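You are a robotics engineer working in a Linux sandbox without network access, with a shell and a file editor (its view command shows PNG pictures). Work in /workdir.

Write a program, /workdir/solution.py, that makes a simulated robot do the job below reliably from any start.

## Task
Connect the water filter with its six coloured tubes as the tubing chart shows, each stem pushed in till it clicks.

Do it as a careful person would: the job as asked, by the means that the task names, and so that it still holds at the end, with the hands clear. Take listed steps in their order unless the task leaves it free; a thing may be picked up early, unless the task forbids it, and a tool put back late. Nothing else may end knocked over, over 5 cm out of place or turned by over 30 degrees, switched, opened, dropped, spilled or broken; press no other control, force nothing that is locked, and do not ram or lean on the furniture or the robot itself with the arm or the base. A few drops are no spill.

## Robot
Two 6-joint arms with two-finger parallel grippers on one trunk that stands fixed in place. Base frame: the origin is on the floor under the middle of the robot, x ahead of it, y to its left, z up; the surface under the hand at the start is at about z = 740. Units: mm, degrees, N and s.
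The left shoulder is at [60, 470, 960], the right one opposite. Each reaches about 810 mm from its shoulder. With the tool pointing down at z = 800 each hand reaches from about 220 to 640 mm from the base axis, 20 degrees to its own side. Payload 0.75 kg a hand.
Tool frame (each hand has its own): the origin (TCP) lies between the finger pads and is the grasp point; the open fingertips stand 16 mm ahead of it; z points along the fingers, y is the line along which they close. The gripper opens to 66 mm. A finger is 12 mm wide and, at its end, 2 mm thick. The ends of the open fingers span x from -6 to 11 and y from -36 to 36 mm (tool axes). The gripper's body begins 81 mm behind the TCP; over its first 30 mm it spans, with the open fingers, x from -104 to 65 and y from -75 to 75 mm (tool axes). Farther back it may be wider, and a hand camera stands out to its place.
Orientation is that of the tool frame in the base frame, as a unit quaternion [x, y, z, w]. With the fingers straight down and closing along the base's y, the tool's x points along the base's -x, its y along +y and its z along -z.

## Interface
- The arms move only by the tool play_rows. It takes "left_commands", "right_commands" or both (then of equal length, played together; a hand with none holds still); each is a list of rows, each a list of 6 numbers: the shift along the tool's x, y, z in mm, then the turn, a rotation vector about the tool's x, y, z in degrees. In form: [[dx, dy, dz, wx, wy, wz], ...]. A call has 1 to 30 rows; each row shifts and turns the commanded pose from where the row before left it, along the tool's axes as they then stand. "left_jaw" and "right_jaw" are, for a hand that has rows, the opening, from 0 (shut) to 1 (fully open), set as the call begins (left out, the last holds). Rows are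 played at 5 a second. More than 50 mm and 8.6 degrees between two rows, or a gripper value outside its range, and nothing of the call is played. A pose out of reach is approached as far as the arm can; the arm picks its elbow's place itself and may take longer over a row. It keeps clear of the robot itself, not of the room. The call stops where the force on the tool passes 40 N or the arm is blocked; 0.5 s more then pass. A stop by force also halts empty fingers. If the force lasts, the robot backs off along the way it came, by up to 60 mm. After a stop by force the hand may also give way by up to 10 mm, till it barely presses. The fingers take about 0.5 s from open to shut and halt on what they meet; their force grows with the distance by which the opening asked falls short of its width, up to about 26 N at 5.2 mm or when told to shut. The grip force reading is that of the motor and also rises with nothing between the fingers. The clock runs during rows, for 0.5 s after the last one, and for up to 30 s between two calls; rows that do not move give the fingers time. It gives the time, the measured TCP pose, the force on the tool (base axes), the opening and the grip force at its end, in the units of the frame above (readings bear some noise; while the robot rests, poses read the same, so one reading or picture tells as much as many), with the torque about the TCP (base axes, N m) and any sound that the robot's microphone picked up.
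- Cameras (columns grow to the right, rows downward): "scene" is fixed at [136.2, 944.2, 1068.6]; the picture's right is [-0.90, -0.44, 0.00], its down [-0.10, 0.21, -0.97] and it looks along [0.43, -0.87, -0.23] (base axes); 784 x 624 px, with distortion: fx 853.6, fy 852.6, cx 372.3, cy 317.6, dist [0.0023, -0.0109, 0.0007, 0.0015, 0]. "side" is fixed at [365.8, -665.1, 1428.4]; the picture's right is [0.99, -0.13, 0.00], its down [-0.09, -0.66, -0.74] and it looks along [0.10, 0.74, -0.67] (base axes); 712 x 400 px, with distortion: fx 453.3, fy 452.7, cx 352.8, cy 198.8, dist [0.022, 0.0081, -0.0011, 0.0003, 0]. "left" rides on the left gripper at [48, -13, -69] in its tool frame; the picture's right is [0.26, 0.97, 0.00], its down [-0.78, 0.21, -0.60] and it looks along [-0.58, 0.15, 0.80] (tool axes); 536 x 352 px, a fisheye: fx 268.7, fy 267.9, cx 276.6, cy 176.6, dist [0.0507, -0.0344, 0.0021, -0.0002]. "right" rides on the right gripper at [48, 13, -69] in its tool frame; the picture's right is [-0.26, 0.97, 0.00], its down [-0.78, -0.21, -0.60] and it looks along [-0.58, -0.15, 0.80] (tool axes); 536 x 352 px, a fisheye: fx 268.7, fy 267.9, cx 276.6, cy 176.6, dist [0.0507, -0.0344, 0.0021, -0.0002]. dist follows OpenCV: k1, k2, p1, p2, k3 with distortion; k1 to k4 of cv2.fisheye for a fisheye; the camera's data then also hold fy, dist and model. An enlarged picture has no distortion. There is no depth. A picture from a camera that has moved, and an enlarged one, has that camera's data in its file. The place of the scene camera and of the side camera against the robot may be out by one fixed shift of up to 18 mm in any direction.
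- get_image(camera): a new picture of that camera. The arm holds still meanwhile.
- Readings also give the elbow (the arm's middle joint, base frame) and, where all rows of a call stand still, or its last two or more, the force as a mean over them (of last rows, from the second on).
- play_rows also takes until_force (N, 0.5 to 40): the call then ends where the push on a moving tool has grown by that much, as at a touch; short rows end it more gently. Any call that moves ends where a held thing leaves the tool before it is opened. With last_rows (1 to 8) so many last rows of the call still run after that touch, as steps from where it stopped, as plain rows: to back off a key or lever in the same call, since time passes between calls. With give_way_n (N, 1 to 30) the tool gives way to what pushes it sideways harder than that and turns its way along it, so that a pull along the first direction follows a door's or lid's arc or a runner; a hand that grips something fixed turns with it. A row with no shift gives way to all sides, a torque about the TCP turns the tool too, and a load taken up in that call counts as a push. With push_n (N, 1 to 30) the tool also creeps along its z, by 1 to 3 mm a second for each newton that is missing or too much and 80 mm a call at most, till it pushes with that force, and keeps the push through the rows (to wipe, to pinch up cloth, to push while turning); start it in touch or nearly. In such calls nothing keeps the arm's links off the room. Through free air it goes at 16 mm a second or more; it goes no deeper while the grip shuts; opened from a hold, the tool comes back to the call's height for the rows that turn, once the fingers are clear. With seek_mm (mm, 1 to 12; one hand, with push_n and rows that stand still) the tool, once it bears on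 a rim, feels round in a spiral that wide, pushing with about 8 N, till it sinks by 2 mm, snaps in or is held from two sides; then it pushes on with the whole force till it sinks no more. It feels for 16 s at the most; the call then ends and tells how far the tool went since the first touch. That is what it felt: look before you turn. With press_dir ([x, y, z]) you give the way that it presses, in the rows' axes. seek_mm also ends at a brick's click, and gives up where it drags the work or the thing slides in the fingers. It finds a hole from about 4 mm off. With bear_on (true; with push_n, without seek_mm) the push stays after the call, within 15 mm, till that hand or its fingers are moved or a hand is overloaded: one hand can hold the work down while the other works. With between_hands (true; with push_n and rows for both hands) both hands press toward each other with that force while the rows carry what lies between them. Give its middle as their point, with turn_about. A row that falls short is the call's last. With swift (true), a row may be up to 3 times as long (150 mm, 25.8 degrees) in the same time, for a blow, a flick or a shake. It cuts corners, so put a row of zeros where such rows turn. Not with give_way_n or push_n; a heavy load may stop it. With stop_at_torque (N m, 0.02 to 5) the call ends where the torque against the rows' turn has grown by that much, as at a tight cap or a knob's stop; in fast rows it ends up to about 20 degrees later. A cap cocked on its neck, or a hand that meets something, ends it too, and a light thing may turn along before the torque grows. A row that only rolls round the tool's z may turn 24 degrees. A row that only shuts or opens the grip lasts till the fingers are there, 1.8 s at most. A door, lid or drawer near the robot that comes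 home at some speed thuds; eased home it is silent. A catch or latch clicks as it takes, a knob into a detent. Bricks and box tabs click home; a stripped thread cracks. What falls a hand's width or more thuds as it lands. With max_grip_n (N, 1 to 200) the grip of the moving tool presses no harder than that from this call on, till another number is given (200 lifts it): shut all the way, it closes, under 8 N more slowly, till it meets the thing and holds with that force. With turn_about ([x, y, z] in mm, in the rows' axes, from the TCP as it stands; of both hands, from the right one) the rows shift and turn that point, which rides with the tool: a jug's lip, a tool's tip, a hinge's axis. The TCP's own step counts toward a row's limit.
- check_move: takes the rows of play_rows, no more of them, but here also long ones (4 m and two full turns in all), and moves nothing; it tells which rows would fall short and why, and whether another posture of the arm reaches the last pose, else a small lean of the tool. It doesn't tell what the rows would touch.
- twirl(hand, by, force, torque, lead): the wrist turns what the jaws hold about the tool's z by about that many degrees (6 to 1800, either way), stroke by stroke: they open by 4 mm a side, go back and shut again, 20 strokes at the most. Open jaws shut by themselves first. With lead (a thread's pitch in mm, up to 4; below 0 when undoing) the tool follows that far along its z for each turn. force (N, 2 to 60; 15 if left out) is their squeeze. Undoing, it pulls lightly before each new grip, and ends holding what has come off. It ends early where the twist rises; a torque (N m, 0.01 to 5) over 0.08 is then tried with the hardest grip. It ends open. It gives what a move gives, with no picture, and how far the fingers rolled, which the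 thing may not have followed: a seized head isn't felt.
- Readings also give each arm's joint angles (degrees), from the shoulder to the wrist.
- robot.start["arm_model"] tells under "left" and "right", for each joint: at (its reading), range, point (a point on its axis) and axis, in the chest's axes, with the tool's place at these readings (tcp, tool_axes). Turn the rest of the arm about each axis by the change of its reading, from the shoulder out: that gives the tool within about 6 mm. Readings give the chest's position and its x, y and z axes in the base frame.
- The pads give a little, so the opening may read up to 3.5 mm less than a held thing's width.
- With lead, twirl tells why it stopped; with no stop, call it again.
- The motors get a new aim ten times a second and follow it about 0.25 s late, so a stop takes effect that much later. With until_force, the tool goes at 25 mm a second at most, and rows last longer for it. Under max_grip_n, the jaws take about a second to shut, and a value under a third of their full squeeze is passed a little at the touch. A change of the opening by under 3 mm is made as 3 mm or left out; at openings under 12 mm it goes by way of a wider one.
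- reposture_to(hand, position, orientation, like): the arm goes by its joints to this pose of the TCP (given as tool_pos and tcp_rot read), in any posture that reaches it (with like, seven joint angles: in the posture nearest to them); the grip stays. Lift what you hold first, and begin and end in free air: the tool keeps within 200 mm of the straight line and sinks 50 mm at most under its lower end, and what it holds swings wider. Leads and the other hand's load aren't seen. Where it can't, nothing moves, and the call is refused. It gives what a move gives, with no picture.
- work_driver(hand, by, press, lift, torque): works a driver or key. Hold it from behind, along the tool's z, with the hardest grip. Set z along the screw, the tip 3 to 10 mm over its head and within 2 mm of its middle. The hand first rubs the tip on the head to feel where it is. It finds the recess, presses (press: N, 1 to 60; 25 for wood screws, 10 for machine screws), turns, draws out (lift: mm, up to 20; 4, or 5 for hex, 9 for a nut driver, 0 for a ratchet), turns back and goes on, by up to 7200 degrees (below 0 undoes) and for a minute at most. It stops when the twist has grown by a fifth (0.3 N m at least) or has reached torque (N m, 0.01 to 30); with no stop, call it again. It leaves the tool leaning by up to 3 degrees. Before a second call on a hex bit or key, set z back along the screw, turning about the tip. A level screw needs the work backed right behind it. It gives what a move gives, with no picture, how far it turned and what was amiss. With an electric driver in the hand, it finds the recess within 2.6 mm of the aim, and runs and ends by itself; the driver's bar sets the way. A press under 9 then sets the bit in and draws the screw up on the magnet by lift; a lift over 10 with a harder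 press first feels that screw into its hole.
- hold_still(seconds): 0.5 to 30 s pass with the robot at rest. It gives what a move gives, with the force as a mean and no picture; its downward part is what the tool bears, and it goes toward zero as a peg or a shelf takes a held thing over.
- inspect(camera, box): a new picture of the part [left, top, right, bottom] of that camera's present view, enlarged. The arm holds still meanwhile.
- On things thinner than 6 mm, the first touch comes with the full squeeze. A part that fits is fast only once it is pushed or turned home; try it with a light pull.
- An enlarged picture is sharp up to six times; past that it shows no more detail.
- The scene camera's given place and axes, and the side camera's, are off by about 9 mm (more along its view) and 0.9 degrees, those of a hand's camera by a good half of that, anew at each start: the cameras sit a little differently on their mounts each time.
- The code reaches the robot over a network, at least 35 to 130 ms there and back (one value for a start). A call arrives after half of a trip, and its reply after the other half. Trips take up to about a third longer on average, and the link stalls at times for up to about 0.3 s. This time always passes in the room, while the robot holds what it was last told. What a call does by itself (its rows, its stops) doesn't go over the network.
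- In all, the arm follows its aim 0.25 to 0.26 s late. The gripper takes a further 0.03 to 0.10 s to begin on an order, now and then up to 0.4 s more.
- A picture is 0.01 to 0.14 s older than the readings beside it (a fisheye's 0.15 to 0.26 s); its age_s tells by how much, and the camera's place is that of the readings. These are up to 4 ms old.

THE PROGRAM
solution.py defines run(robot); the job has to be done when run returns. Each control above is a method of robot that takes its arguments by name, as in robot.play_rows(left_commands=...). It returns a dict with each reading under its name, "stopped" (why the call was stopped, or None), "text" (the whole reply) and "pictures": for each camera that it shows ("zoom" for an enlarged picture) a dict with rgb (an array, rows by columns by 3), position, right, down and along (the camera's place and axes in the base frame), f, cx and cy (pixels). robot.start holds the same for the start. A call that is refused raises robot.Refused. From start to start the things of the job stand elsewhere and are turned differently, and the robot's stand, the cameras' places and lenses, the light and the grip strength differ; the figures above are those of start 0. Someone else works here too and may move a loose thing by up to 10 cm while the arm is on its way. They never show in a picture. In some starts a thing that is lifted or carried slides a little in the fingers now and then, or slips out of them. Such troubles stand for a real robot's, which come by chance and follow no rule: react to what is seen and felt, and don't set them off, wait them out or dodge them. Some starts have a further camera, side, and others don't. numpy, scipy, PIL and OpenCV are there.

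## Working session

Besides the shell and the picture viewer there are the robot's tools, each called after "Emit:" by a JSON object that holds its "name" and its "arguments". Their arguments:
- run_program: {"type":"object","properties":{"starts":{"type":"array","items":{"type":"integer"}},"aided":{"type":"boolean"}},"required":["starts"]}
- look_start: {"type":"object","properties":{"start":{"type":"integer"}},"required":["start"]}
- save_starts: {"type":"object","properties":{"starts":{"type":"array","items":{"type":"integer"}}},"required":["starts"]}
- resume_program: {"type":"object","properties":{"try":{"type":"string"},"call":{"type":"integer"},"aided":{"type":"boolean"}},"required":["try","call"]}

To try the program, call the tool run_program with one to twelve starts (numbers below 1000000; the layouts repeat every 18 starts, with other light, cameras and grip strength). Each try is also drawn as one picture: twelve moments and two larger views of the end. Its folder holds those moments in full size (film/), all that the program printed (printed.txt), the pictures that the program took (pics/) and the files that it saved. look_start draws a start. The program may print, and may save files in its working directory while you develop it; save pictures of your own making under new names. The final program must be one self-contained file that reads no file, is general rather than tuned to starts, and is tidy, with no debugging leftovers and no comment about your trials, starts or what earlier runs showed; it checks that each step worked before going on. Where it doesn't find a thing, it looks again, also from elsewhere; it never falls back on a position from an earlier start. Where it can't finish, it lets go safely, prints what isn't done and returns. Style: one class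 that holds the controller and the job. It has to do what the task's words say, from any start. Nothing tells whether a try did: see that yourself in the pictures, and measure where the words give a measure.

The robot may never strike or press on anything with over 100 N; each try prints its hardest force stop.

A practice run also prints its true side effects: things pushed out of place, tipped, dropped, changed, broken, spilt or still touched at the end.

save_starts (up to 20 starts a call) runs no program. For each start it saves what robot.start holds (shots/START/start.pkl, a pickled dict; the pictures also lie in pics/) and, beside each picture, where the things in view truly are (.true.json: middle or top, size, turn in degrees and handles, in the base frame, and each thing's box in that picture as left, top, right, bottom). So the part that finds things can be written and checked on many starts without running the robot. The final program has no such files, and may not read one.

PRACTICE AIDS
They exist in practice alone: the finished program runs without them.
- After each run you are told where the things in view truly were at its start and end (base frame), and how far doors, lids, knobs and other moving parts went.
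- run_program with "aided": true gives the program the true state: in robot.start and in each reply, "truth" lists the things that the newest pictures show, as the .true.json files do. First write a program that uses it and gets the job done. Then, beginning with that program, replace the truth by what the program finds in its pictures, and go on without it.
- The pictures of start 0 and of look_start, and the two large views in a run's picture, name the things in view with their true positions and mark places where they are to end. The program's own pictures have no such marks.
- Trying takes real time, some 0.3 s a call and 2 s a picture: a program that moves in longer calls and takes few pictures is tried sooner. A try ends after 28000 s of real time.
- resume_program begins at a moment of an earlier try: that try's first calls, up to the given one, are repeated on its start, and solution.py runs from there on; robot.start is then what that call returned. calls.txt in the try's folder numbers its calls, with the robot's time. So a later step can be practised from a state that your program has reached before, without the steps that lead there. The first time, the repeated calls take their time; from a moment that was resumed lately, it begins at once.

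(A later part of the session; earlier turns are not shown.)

Emit:
{"name": "run_program", "arguments": {"starts": [1008,1009,1010,1011,1012,1013,1014,1015,1016,1017,1018,1019], "aided": false}}

```text
start 1008: the program ran to its end; ended at 1278 s after 951 calls; force stops 2, the hardest at 40 N; side effects: none; picture: runs/039_start1008/film.png
truly, at the start (base frame, mm): red tube middle [316.0, 342.0, 746.0]; red stem plug middle [403.0, 299.0, 748.0], turned -134.0 degrees; red stem plug middle [390.0, 277.0, 748.0], turned -114.0 degrees; white tube middle [353.0, 393.0, 744.0]; white stem plug middle [423.0, 472.0, 747.0], turned -61.0 degrees; white stem plug middle [457.0, 405.0, 747.0], turned -64.0 degrees; green tube middle [376.0, 125.0, 744.0]; green stem plug middle [475.0, 93.0, 747.0], turned -127.0 degrees; green stem plug middle [434.0, 39.0, 747.0], turned -127.0 degrees; blue tube middle [318.0, 249.0, 744.0]; blue stem plug middle [436.0, 248.0, 747.0], turned -107.0 degrees; blue stem plug middle [416.0, 183.0, 747.0], turned -107.0 degrees; black tube middle [372.0, -50.0, 744.0]; black stem plug middle [467.0, -10.0, 747.0], turned -86.0 degrees; black stem plug middle [472.0, -78.0, 747.0], turned -86.0 degrees; yellow tube middle [370.0, -295.0, 752.0]
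truly, at the end (base frame, mm): red tube middle [420.0, 377.0, 774.0]; red stem plug middle [516.0, 420.0, 785.0], turned -90.0 degrees; red stem plug middle [517.0, 335.0, 785.0], turned -90.0 degrees; white tube middle [420.0, 249.0, 772.0]; white stem plug middle [517.0, 285.0, 785.0], turned -90.0 degrees; white stem plug middle [517.0, 215.0, 785.0], turned -90.0 degrees; green tube middle [419.0, 128.0, 773.0]; green stem plug middle [516.0, 165.0, 785.0], turned -90.0 degrees; green stem plug middle [517.0, 95.0, 785.0], turned -90.0 degrees; blue tube middle [415.0, -63.0, 770.0]; blue stem plug middle [517.0, 45.0, 785.0], turned -89.0 degrees; blue stem plug middle [516.0, -170.0, 785.0], turned -91.0 degrees; black tube middle [420.0, -39.0, 772.0]; black stem plug middle [517.0, -5.0, 785.0], turned -90.0 degrees; black stem plug middle [517.0, -85.0, 785.0], turned -90.0 degrees; yellow tube middle [419.0, -265.0, 766.0]

start 1009: the program ran to its end; ended at 1278 s after 969 calls; force stops 3, the hardest at 40 N; side effects: none; picture: runs/039_start1009/film.png
truly, at the start (base frame, mm): red tube middle [429.0, 262.0, 744.0]; red stem plug middle [529.0, 289.0, 747.0], turned -94.0 degrees; red stem plug middle [524.0, 221.0, 747.0], turned -94.0 degrees; white tube middle [420.0, 362.0, 744.0]; white stem plug middle [513.0, 407.0, 747.0], turned -84.0 degrees; white stem plug middle [521.0, 340.0, 747.0], turned -83.0 degrees; green tube middle [396.0, 55.0, 744.0]; green stem plug middle [499.0, 44.0, 747.0], turned -116.0 degrees; green stem plug middle [469.0, -19.0, 747.0], turned -117.0 degrees; blue tube middle [386.0, 85.0, 748.0]; blue stem plug middle [447.0, 184.0, 747.0], turned -50.0 degrees; blue stem plug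 middle [487.0, 145.0, 748.0], turned -43.0 degrees; black tube middle [328.0, -101.0, 744.0]; black stem plug middle [432.0, -109.0, 747.0], turned -113.0 degrees; black stem plug middle [405.0, -171.0, 747.0], turned -113.0 degrees; yellow tube middle [416.0, -357.0, 752.0]
truly, at the end (base frame, mm): red tube middle [470.0, 326.0, 774.0]; red stem plug middle [567.0, 370.0, 785.0], turned -89.0 degrees; red stem plug middle [567.0, 285.0, 785.0], turned -90.0 degrees; white tube middle [470.0, 199.0, 772.0]; white stem plug middle [567.0, 235.0, 785.0], turned -89.0 degrees; white stem plug middle [567.0, 165.0, 785.0], turned -90.0 degrees; green tube middle [470.0, 77.0, 774.0]; green stem plug middle [567.0, 115.0, 785.0], turned -90.0 degrees; green stem plug middle [567.0, 45.0, 785.0], turned -90.0 degrees; blue tube middle [465.0, -114.0, 768.0]; blue stem plug middle [566.0, -5.0, 785.0], turned -88.0 degrees; blue stem plug middle [566.0, -220.0, 785.0], turned -91.0 degrees; black tube middle [470.0, -90.0, 770.0]; black stem plug middle [566.0, -55.0, 785.0], turned -89.0 degrees; black stem plug middle [567.0, -135.0, 785.0], turned -90.0 degrees; yellow tube middle [469.0, -315.0, 767.0]

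start 1010: the program ran to its end; ended at 1205 s after 909 calls; force stops 1, the hardest at 40 N; side effects: none; picture: runs/039_start1010/film.png
truly, at the start (base frame, mm): red tube middle [347.0, 108.0, 744.0]; red stem plug middle [406.0, 190.0, 747.0], turned -54.0 degrees; red stem plug middle [433.0, 156.0, 747.0], turned -43.0 degrees; white tube middle [267.0, 308.0, 744.0]; white stem plug middle [371.0, 302.0, 747.0], turned -113.0 degrees; white stem plug middle [345.0, 239.0, 747.0], turned -113.0 degrees; green tube middle [323.0, -217.0, 746.0]; green stem plug middle [411.0, -164.0, 748.0], turned -78.0 degrees; green stem plug middle [427.0, -229.0, 748.0], turned -78.0 degrees; blue tube middle [328.0, -51.0, 746.0]; blue stem plug middle [410.0, 15.0, 752.0], turned 143.0 degrees; blue stem plug middle [429.0, -2.0, 750.0], turned 105.0 degrees; black tube middle [387.0, -162.0, 744.0]; black stem plug middle [484.0, -125.0, 747.0], turned -88.0 degrees; black stem plug middle [486.0, -193.0, 747.0], turned -88.0 degrees; yellow tube middle [372.0, -437.0, 752.0]
truly, at the end (base frame, mm): red tube middle [419.0, 226.0, 774.0]; red stem plug middle [516.0, 270.0, 785.0], turned -90.0 degrees; red stem plug middle [517.0, 185.0, 785.0], turned -90.0 degrees; white tube middle [419.0, 97.0, 773.0]; white stem plug middle [516.0, 135.0, 785.0], turned -90.0 degrees; white stem plug middle [517.0, 65.0, 785.0], turned -90.0 degrees; green tube middle [420.0, -21.0, 773.0]; green stem plug middle [517.0, 15.0, 785.0], turned -92.0 degrees; green stem plug middle [517.0, -55.0, 785.0], turned -90.0 degrees; blue tube middle [415.0, -213.0, 775.0]; blue stem plug middle [516.0, -320.0, 785.0], turned 89.0 degrees; blue stem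 plug middle [517.0, -105.0, 785.0], turned 91.0 degrees; black tube middle [427.0, -169.0, 778.0]; black stem plug middle [515.0, -155.0, 785.0], turned -89.0 degrees; black stem plug middle [516.0, -235.0, 785.0], turned -91.0 degrees; yellow tube middle [419.0, -415.0, 766.0]

start 1011: the program ran to its end; ended at 1286 s after 961 calls; force stops 7, the hardest at 49 N; side effects: none; picture: runs/039_start1011/film.png
truly, at the start (base frame, mm): red tube middle [405.0, 309.0, 754.0]; red stem plug middle [503.0, 295.0, 747.0], turned -115.0 degrees; red stem plug middle [475.0, 233.0, 747.0], turned -115.0 degrees; white tube middle [339.0, 310.0, 744.0]; white stem plug middle [413.0, 384.0, 747.0], turned -64.0 degrees; white stem plug middle [442.0, 323.0, 747.0], turned -64.0 degrees; green tube middle [393.0, 19.0, 744.0]; green stem plug middle [496.0, 23.0, 747.0], turned -107.0 degrees; green stem plug middle [478.0, -38.0, 747.0], turned -105.0 degrees; blue tube middle [343.0, 117.0, 746.0]; blue stem plug middle [425.0, 186.0, 750.0], turned 141.0 degrees; blue stem plug middle [447.0, 150.0, 747.0], turned 100.0 degrees; black tube middle [355.0, -135.0, 744.0]; black stem plug middle [458.0, -120.0, 747.0], turned -102.0 degrees; black stem plug middle [445.0, -187.0, 747.0], turned -101.0 degrees; yellow tube middle [435.0, -350.0, 752.0]
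truly, at the end (base frame, mm): red tube middle [471.0, 334.0, 783.0]; red stem plug middle [566.0, 370.0, 785.0], turned -90.0 degrees; red stem plug middle [567.0, 285.0, 785.0], turned -90.0 degrees; white tube middle [469.0, 199.0, 773.0]; white stem plug middle [567.0, 235.0, 785.0], turned -90.0 degrees; white stem plug middle [566.0, 165.0, 785.0], turned -90.0 degrees; green tube middle [470.0, 77.0, 774.0]; green stem plug middle [567.0, 115.0, 785.0], turned -90.0 degrees; green stem plug middle [567.0, 45.0, 785.0], turned -90.0 degrees; blue tube middle [465.0, -115.0, 774.0]; blue stem plug middle [567.0, -220.0, 785.0], turned 89.0 degrees; blue stem plug middle [566.0, -5.0, 785.0], turned 91.0 degrees; black tube middle [470.0, -89.0, 772.0]; black stem plug middle [565.0, -55.0, 785.0], turned -89.0 degrees; black stem plug middle [567.0, -135.0, 785.0], turned -90.0 degrees; yellow tube middle [470.0, -310.0, 765.0]

start 1012: the program ran to its end; ended at 1473 s after 1091 calls; force stops 3, the hardest at 40 N; side effects: none; picture: runs/039_start1012/film.png
truly, at the start (base frame, mm): red tube middle [369.0, 299.0, 744.0]; red stem plug middle [474.0, 284.0, 747.0], turned -122.0 degrees; red stem plug middle [438.0, 226.0, 747.0], turned -122.0 degrees; white tube middle [304.0, 388.0, 744.0]; white stem plug middle [405.0, 413.0, 747.0], turned -96.0 degrees; white stem plug middle [398.0, 345.0, 747.0], turned -96.0 degrees; green tube middle [374.0, 55.0, 744.0]; green stem plug middle [478.0, 40.0, 747.0], turned -119.0 degrees; green stem plug middle [445.0, -19.0, 747.0], turned -119.0 degrees; blue tube middle [277.0, 139.0, 744.0]; blue stem plug middle [389.0, 176.0, 747.0], turned -89.0 degrees; blue stem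 plug middle [391.0, 108.0, 747.0], turned -89.0 degrees; black tube middle [334.0, -210.0, 744.0]; black stem plug middle [404.0, -134.0, 747.0], turned -62.0 degrees; black stem plug middle [436.0, -194.0, 747.0], turned -62.0 degrees; yellow tube middle [381.0, -329.0, 752.0]
truly, at the end (base frame, mm): red tube middle [420.0, 321.0, 773.0]; red stem plug middle [517.0, 370.0, 785.0], turned -90.0 degrees; red stem plug middle [517.0, 285.0, 785.0], turned -90.0 degrees; white tube middle [420.0, 198.0, 772.0]; white stem plug middle [516.0, 235.0, 785.0], turned -90.0 degrees; white stem plug middle [517.0, 165.0, 785.0], turned -90.0 degrees; green tube middle [419.0, 75.0, 775.0]; green stem plug middle [517.0, 115.0, 785.0], turned -89.0 degrees; green stem plug middle [516.0, 45.0, 785.0], turned -90.0 degrees; blue tube middle [430.0, -112.0, 775.0]; blue stem plug middle [517.0, -5.0, 785.0], turned 91.0 degrees; blue stem plug middle [517.0, -220.0, 785.0], turned 89.0 degrees; black tube middle [420.0, -90.0, 776.0]; black stem plug middle [517.0, -55.0, 785.0], turned -90.0 degrees; black stem plug middle [517.0, -135.0, 785.0], turned -90.0 degrees; yellow tube middle [420.0, -312.0, 766.0]

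start 1013: the program ran to its end; ended at 1540 s after 1133 calls; force stops 1, the hardest at 40 N; side effects: none; picture: runs/039_start1013/film.png
truly, at the start (base frame, mm): red tube middle [331.0, 371.0, 744.0]; red stem plug middle [431.0, 345.0, 747.0], turned -124.0 degrees; red stem plug middle [393.0, 288.0, 747.0], turned -124.0 degrees; white tube middle [248.0, 399.0, 745.0]; white stem plug middle [352.0, 435.0, 747.0], turned -89.0 degrees; white stem plug middle [339.0, 345.0, 748.0], turned -100.0 degrees; green tube middle [421.0, 85.0, 744.0]; green stem plug middle [524.0, 98.0, 747.0], turned -102.0 degrees; green stem plug middle [511.0, 31.0, 747.0], turned -102.0 degrees; blue tube middle [379.0, 123.0, 746.0]; blue stem plug middle [462.0, 203.0, 748.0], turned -60.0 degrees; blue stem plug middle [474.0, 179.0, 748.0], turned -45.0 degrees; black tube middle [314.0, 4.0, 744.0]; black stem plug middle [413.0, 20.0, 747.0], turned -100.0 degrees; black stem plug middle [410.0, -28.0, 747.0], turned -91.0 degrees; yellow tube middle [439.0, -278.0, 752.0]
truly, at the end (base frame, mm): red tube middle [470.0, 377.0, 773.0]; red stem plug middle [567.0, 420.0, 785.0], turned -90.0 degrees; red stem plug middle [567.0, 335.0, 785.0], turned -90.0 degrees; white tube middle [469.0, 248.0, 772.0]; white stem plug middle [566.0, 285.0, 785.0], turned -90.0 degrees; white stem plug middle [567.0, 215.0, 785.0], turned -90.0 degrees; green tube middle [470.0, 127.0, 773.0]; green stem plug middle [567.0, 165.0, 785.0], turned -90.0 degrees; green stem plug middle [567.0, 95.0, 785.0], turned -90.0 degrees; blue tube middle [464.0, -61.0, 769.0]; blue stem plug middle [566.0, 45.0, 785.0], turned -89.0 degrees; blue stem plug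 middle [566.0, -170.0, 785.0], turned -91.0 degrees; black tube middle [469.0, -44.0, 773.0]; black stem plug middle [566.0, -5.0, 785.0], turned -89.0 degrees; black stem plug middle [566.0, -85.0, 785.0], turned -89.0 degrees; yellow tube middle [470.0, -260.0, 765.0]

start 1014: the program ran to its end; ended at 1290 s after 932 calls; force stops 1, the hardest at 40 N; side effects: none; picture: runs/039_start1014/film.png
truly, at the start (base frame, mm): red tube middle [305.0, 160.0, 744.0]; red stem plug middle [398.0, 205.0, 747.0], turned -84.0 degrees; red stem plug middle [406.0, 137.0, 747.0], turned -84.0 degrees; white tube middle [273.0, 341.0, 744.0]; white stem plug middle [357.0, 402.0, 747.0], turned -74.0 degrees; white stem plug middle [376.0, 337.0, 747.0], turned -73.0 degrees; green tube middle [362.0, -37.0, 747.0]; green stem plug middle [467.0, -45.0, 748.0], turned -114.0 degrees; green stem plug middle [435.0, -113.0, 748.0], turned -118.0 degrees; blue tube middle [392.0, 13.0, 744.0]; blue stem plug middle [459.0, 120.0, 747.0], turned -49.0 degrees; blue stem plug middle [517.0, 22.0, 747.0], turned -69.0 degrees; black tube middle [394.0, -191.0, 744.0]; black stem plug middle [477.0, -129.0, 747.0], turned -72.0 degrees; black stem plug middle [498.0, -194.0, 747.0], turned -72.0 degrees; yellow tube middle [422.0, -344.0, 752.0]
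truly, at the end (base frame, mm): red tube middle [469.0, 326.0, 773.0]; red stem plug middle [567.0, 370.0, 785.0], turned -89.0 degrees; red stem plug middle [566.0, 285.0, 785.0], turned -90.0 degrees; white tube middle [469.0, 198.0, 773.0]; white stem plug middle [567.0, 235.0, 785.0], turned -89.0 degrees; white stem plug middle [566.0, 165.0, 785.0], turned -90.0 degrees; green tube middle [470.0, 76.0, 775.0]; green stem plug middle [566.0, 115.0, 785.0], turned -90.0 degrees; green stem plug middle [567.0, 45.0, 785.0], turned -90.0 degrees; blue tube middle [465.0, -114.0, 770.0]; blue stem plug middle [566.0, -5.0, 785.0], turned -89.0 degrees; blue stem plug middle [567.0, -220.0, 785.0], turned -91.0 degrees; black tube middle [470.0, -87.0, 772.0]; black stem plug middle [567.0, -55.0, 785.0], turned -89.0 degrees; black stem plug middle [567.0, -135.0, 785.0], turned -90.0 degrees; yellow tube middle [469.0, -314.0, 766.0]

start 1015: the program ran to its end; ended at 1552 s after 1151 calls; force stops 6, the hardest at 40 N; side effects: none; picture: runs/039_start1015/film.png
truly, at the start (base frame, mm): red tube middle [395.0, 296.0, 748.0]; red stem plug middle [495.0, 290.0, 747.0], turned -113.0 degrees; red stem plug middle [481.0, 245.0, 748.0], turned -102.0 degrees; white tube middle [313.0, 371.0, 745.0]; white stem plug middle [415.0, 422.0, 747.0], turned -83.0 degrees; white stem plug middle [401.0, 299.0, 749.0], turned -110.0 degrees; green tube middle [362.0, 53.0, 744.0]; green stem plug middle [464.0, 78.0, 747.0], turned -96.0 degrees; green stem plug middle [456.0, 10.0, 747.0], turned -95.0 degrees; blue tube middle [403.0, 268.0, 744.0]; blue stem plug middle [523.0, 245.0, 747.0], turned -116.0 degrees; blue stem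 plug middle [482.0, 184.0, 747.0], turned -118.0 degrees; black tube middle [269.0, 7.0, 746.0]; black stem plug middle [352.0, 74.0, 748.0], turned -72.0 degrees; black stem plug middle [376.0, -21.0, 747.0], turned -86.0 degrees; yellow tube middle [428.0, -276.0, 752.0]
truly, at the end (base frame, mm): red tube middle [469.0, 377.0, 774.0]; red stem plug middle [566.0, 420.0, 785.0], turned -90.0 degrees; red stem plug middle [567.0, 335.0, 785.0], turned -90.0 degrees; white tube middle [470.0, 249.0, 772.0]; white stem plug middle [567.0, 285.0, 785.0], turned -90.0 degrees; white stem plug middle [567.0, 215.0, 785.0], turned -90.0 degrees; green tube middle [470.0, 127.0, 774.0]; green stem plug middle [566.0, 165.0, 785.0], turned -90.0 degrees; green stem plug middle [567.0, 95.0, 785.0], turned -90.0 degrees; blue tube middle [466.0, -62.0, 770.0]; blue stem plug middle [566.0, 45.0, 785.0], turned -90.0 degrees; blue stem plug middle [567.0, -170.0, 785.0], turned -91.0 degrees; black tube middle [470.0, -39.0, 772.0]; black stem plug middle [567.0, -5.0, 785.0], turned -89.0 degrees; black stem plug middle [567.0, -85.0, 785.0], turned -90.0 degrees; yellow tube middle [469.0, -263.0, 766.0]

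start 1016: the program ran to its end; ended at 1110 s after 853 calls; force stops 1, the hardest at 40 N; side effects: none; picture: runs/039_start1016/film.png
truly, at the start (base frame, mm): red tube middle [369.0, 202.0, 744.0]; red stem plug middle [464.0, 243.0, 747.0], turned -86.0 degrees; red stem plug middle [469.0, 175.0, 747.0], turned -86.0 degrees; white tube middle [283.0, 335.0, 744.0]; white stem plug middle [386.0, 351.0, 747.0], turned -100.0 degrees; white stem plug middle [374.0, 284.0, 747.0], turned -100.0 degrees; green tube middle [288.0, -37.0, 744.0]; green stem plug middle [392.0, -48.0, 747.0], turned -115.0 degrees; green stem plug middle [362.0, -109.0, 747.0], turned -115.0 degrees; blue tube middle [339.0, -12.0, 747.0]; blue stem plug middle [433.0, 48.0, 747.0], turned -65.0 degrees; blue stem plug middle [462.0, -14.0, 747.0], turned -66.0 degrees; black tube middle [324.0, -179.0, 744.0]; black stem plug middle [425.0, -156.0, 747.0], turned -96.0 degrees; black stem plug middle [417.0, -224.0, 747.0], turned -96.0 degrees; yellow tube middle [376.0, -393.0, 752.0]
truly, at the end (base frame, mm): red tube middle [420.0, 276.0, 773.0]; red stem plug middle [517.0, 320.0, 785.0], turned -89.0 degrees; red stem plug middle [517.0, 235.0, 785.0], turned -90.0 degrees; white tube middle [419.0, 148.0, 772.0]; white stem plug middle [516.0, 185.0, 785.0], turned -90.0 degrees; white stem plug middle [517.0, 115.0, 785.0], turned -90.0 degrees; green tube middle [420.0, 28.0, 775.0]; green stem plug middle [517.0, 65.0, 785.0], turned -90.0 degrees; green stem plug middle [517.0, -5.0, 785.0], turned -90.0 degrees; blue tube middle [415.0, -152.0, 776.0]; blue stem plug middle [517.0, -55.0, 785.0], turned -89.0 degrees; blue stem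 plug middle [516.0, -270.0, 785.0], turned -91.0 degrees; black tube middle [419.0, -145.0, 773.0]; black stem plug middle [517.0, -105.0, 785.0], turned -89.0 degrees; black stem plug middle [516.0, -185.0, 785.0], turned -90.0 degrees; yellow tube middle [419.0, -365.0, 765.0]

start 1017: the program ran to its end; ended at 1204 s after 895 calls; force stops 3, the hardest at 40 N; side effects: none; picture: runs/039_start1017/film.png
truly, at the start (base frame, mm): red tube middle [348.0, 308.0, 744.0]; red stem plug middle [450.0, 327.0, 747.0], turned -98.0 degrees; red stem plug middle [440.0, 260.0, 747.0], turned -98.0 degrees; white tube middle [356.0, 470.0, 744.0]; white stem plug middle [458.0, 490.0, 747.0], turned -98.0 degrees; white stem plug middle [448.0, 423.0, 747.0], turned -98.0 degrees; green tube middle [321.0, 49.0, 746.0]; green stem plug middle [419.0, 33.0, 748.0], turned -118.0 degrees; green stem plug middle [405.0, -2.0, 748.0], turned -103.0 degrees; blue tube middle [358.0, 91.0, 744.0]; blue stem plug middle [427.0, 186.0, 747.0], turned -53.0 degrees; blue stem plug middle [473.0, 129.0, 747.0], turned -56.0 degrees; black tube middle [265.0, -34.0, 744.0]; black stem plug middle [369.0, -39.0, 747.0], turned -113.0 degrees; black stem plug middle [343.0, -102.0, 747.0], turned -113.0 degrees; yellow tube middle [386.0, -290.0, 752.0]
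truly, at the end (base frame, mm): red tube middle [420.0, 376.0, 775.0]; red stem plug middle [517.0, 420.0, 785.0], turned -89.0 degrees; red stem plug middle [517.0, 335.0, 785.0], turned -90.0 degrees; white tube middle [420.0, 249.0, 773.0]; white stem plug middle [517.0, 285.0, 785.0], turned -90.0 degrees; white stem plug middle [517.0, 215.0, 785.0], turned -90.0 degrees; green tube middle [420.0, 129.0, 773.0]; green stem plug middle [517.0, 165.0, 785.0], turned -90.0 degrees; green stem plug middle [517.0, 95.0, 785.0], turned -90.0 degrees; blue tube middle [414.0, -61.0, 772.0]; blue stem plug middle [517.0, 45.0, 785.0], turned -88.0 degrees; blue stem plug middle [516.0, -170.0, 785.0], turned -91.0 degrees; black tube middle [420.0, -46.0, 771.0]; black stem plug middle [517.0, -5.0, 785.0], turned -90.0 degrees; black stem plug middle [516.0, -85.0, 785.0], turned -90.0 degrees; yellow tube middle [420.0, -261.0, 765.0]

start 1018: the program ran to its end; ended at 1543 s after 1141 calls; force stops 2, the hardest at 40 N; side effects: none; picture: runs/039_start1018/film.png
truly, at the start (base frame, mm): red tube middle [262.0, 223.0, 744.0]; red stem plug middle [361.0, 255.0, 747.0], turned -91.0 degrees; red stem plug middle [359.0, 187.0, 747.0], turned -91.0 degrees; white tube middle [307.0, 391.0, 744.0]; white stem plug middle [404.0, 427.0, 747.0], turned -89.0 degrees; white stem plug middle [406.0, 359.0, 747.0], turned -89.0 degrees; green tube middle [252.0, -12.0, 744.0]; green stem plug middle [338.0, 46.0, 747.0], turned -75.0 degrees; green stem plug middle [355.0, -20.0, 747.0], turned -75.0 degrees; blue tube middle [307.0, 33.0, 745.0]; blue stem plug middle [422.0, 65.0, 747.0], turned -91.0 degrees; blue stem plug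 middle [419.0, -3.0, 747.0], turned -90.0 degrees; black tube middle [322.0, -202.0, 744.0]; black stem plug middle [403.0, -137.0, 747.0], turned -70.0 degrees; black stem plug middle [426.0, -201.0, 747.0], turned -70.0 degrees; yellow tube middle [320.0, -354.0, 752.0]
truly, at the end (base frame, mm): red tube middle [369.0, 326.0, 774.0]; red stem plug middle [466.0, 370.0, 785.0], turned -89.0 degrees; red stem plug middle [467.0, 285.0, 785.0], turned -90.0 degrees; white tube middle [370.0, 198.0, 774.0]; white stem plug middle [467.0, 235.0, 785.0], turned -89.0 degrees; white stem plug middle [467.0, 165.0, 785.0], turned -90.0 degrees; green tube middle [370.0, 79.0, 773.0]; green stem plug middle [467.0, 115.0, 785.0], turned -90.0 degrees; green stem plug middle [467.0, 45.0, 785.0], turned -90.0 degrees; blue tube middle [364.0, -113.0, 769.0]; blue stem plug middle [466.0, -5.0, 785.0], turned -89.0 degrees; blue stem plug middle [466.0, -220.0, 785.0], turned -91.0 degrees; black tube middle [370.0, -91.0, 771.0]; black stem plug middle [466.0, -55.0, 785.0], turned -90.0 degrees; black stem plug middle [467.0, -135.0, 785.0], turned -90.0 degrees; yellow tube middle [369.0, -314.0, 766.0]

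start 1019: the program ran to its end; ended at 1234 s after 924 calls; force stops 5, the hardest at 40 N; side effects: none; picture: runs/039_start1019/film.png
truly, at the start (base frame, mm): red tube middle [427.0, 165.0, 748.0]; red stem plug middle [510.0, 224.0, 747.0], turned -72.0 degrees; red stem plug middle [531.0, 159.0, 747.0], turned -72.0 degrees; white tube middle [397.0, 319.0, 744.0]; white stem plug middle [489.0, 366.0, 747.0], turned -82.0 degrees; white stem plug middle [498.0, 299.0, 747.0], turned -82.0 degrees; green tube middle [370.0, 49.0, 744.0]; green stem plug middle [474.0, 49.0, 747.0], turned -109.0 degrees; green stem plug middle [452.0, -16.0, 747.0], turned -109.0 degrees; blue tube middle [318.0, 163.0, 744.0]; blue stem plug middle [436.0, 174.0, 747.0], turned -102.0 degrees; blue stem plug middle [422.0, 108.0, 747.0], turned -102.0 degrees; black tube middle [401.0, -199.0, 744.0]; black stem plug middle [487.0, -141.0, 747.0], turned -75.0 degrees; black stem plug middle [504.0, -207.0, 747.0], turned -75.0 degrees; yellow tube middle [428.0, -365.0, 752.0]
truly, at the end (base frame, mm): red tube middle [470.0, 330.0, 779.0]; red stem plug middle [566.0, 370.0, 785.0], turned -90.0 degrees; red stem plug middle [567.0, 285.0, 785.0], turned -90.0 degrees; white tube middle [469.0, 198.0, 773.0]; white stem plug middle [566.0, 235.0, 785.0], turned -90.0 degrees; white stem plug middle [567.0, 165.0, 785.0], turned -90.0 degrees; green tube middle [470.0, 77.0, 774.0]; green stem plug middle [567.0, 115.0, 785.0], turned -90.0 degrees; green stem plug middle [566.0, 45.0, 785.0], turned -90.0 degrees; blue tube middle [465.0, -114.0, 768.0]; blue stem plug middle [566.0, -5.0, 785.0], turned -89.0 degrees; blue stem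 plug middle [567.0, -220.0, 785.0], turned -91.0 degrees; black tube middle [471.0, -88.0, 770.0]; black stem plug middle [567.0, -55.0, 785.0], turned -88.0 degrees; black stem plug middle [567.0, -135.0, 785.0], turned -90.0 degrees; yellow tube middle [470.0, -312.0, 765.0]
```

```bash
cd /workdir && cmp core.py solution.py && echo same && ls runs/039_start1008 && for d in runs/039_*; do echo "== $d"; cat $d/printed.txt | head -20; done; head -12 runs/039_start1008/calls.txt | cut -c1-300; grep -il "click" runs/039_start1008/* 2>/dev/null
```

```text
same
calls.txt
film
film.png
pics
printed.txt
solution.py
== runs/039_start1008
== runs/039_start1009
== runs/039_start1010
== runs/039_start1011
== runs/039_start1012
== runs/039_start1013
== runs/039_start1014
== runs/039_start1015
== runs/039_start1016
== runs/039_start1017
== runs/039_start1018
== runs/039_start1019
1 1.6 s reposture_to
2 3.5 s reposture_to
3 5.3 s play_rows
4 5.4 s inspect
5 7.0 s play_rows
6 7.1 s inspect
7 9.8 s play_rows
8 9.9 s inspect
9 10.0 s inspect
10 10.1 s inspect
11 12.8 s play_rows
12 12.9 s inspect
runs/039_start1008/solution.py
```

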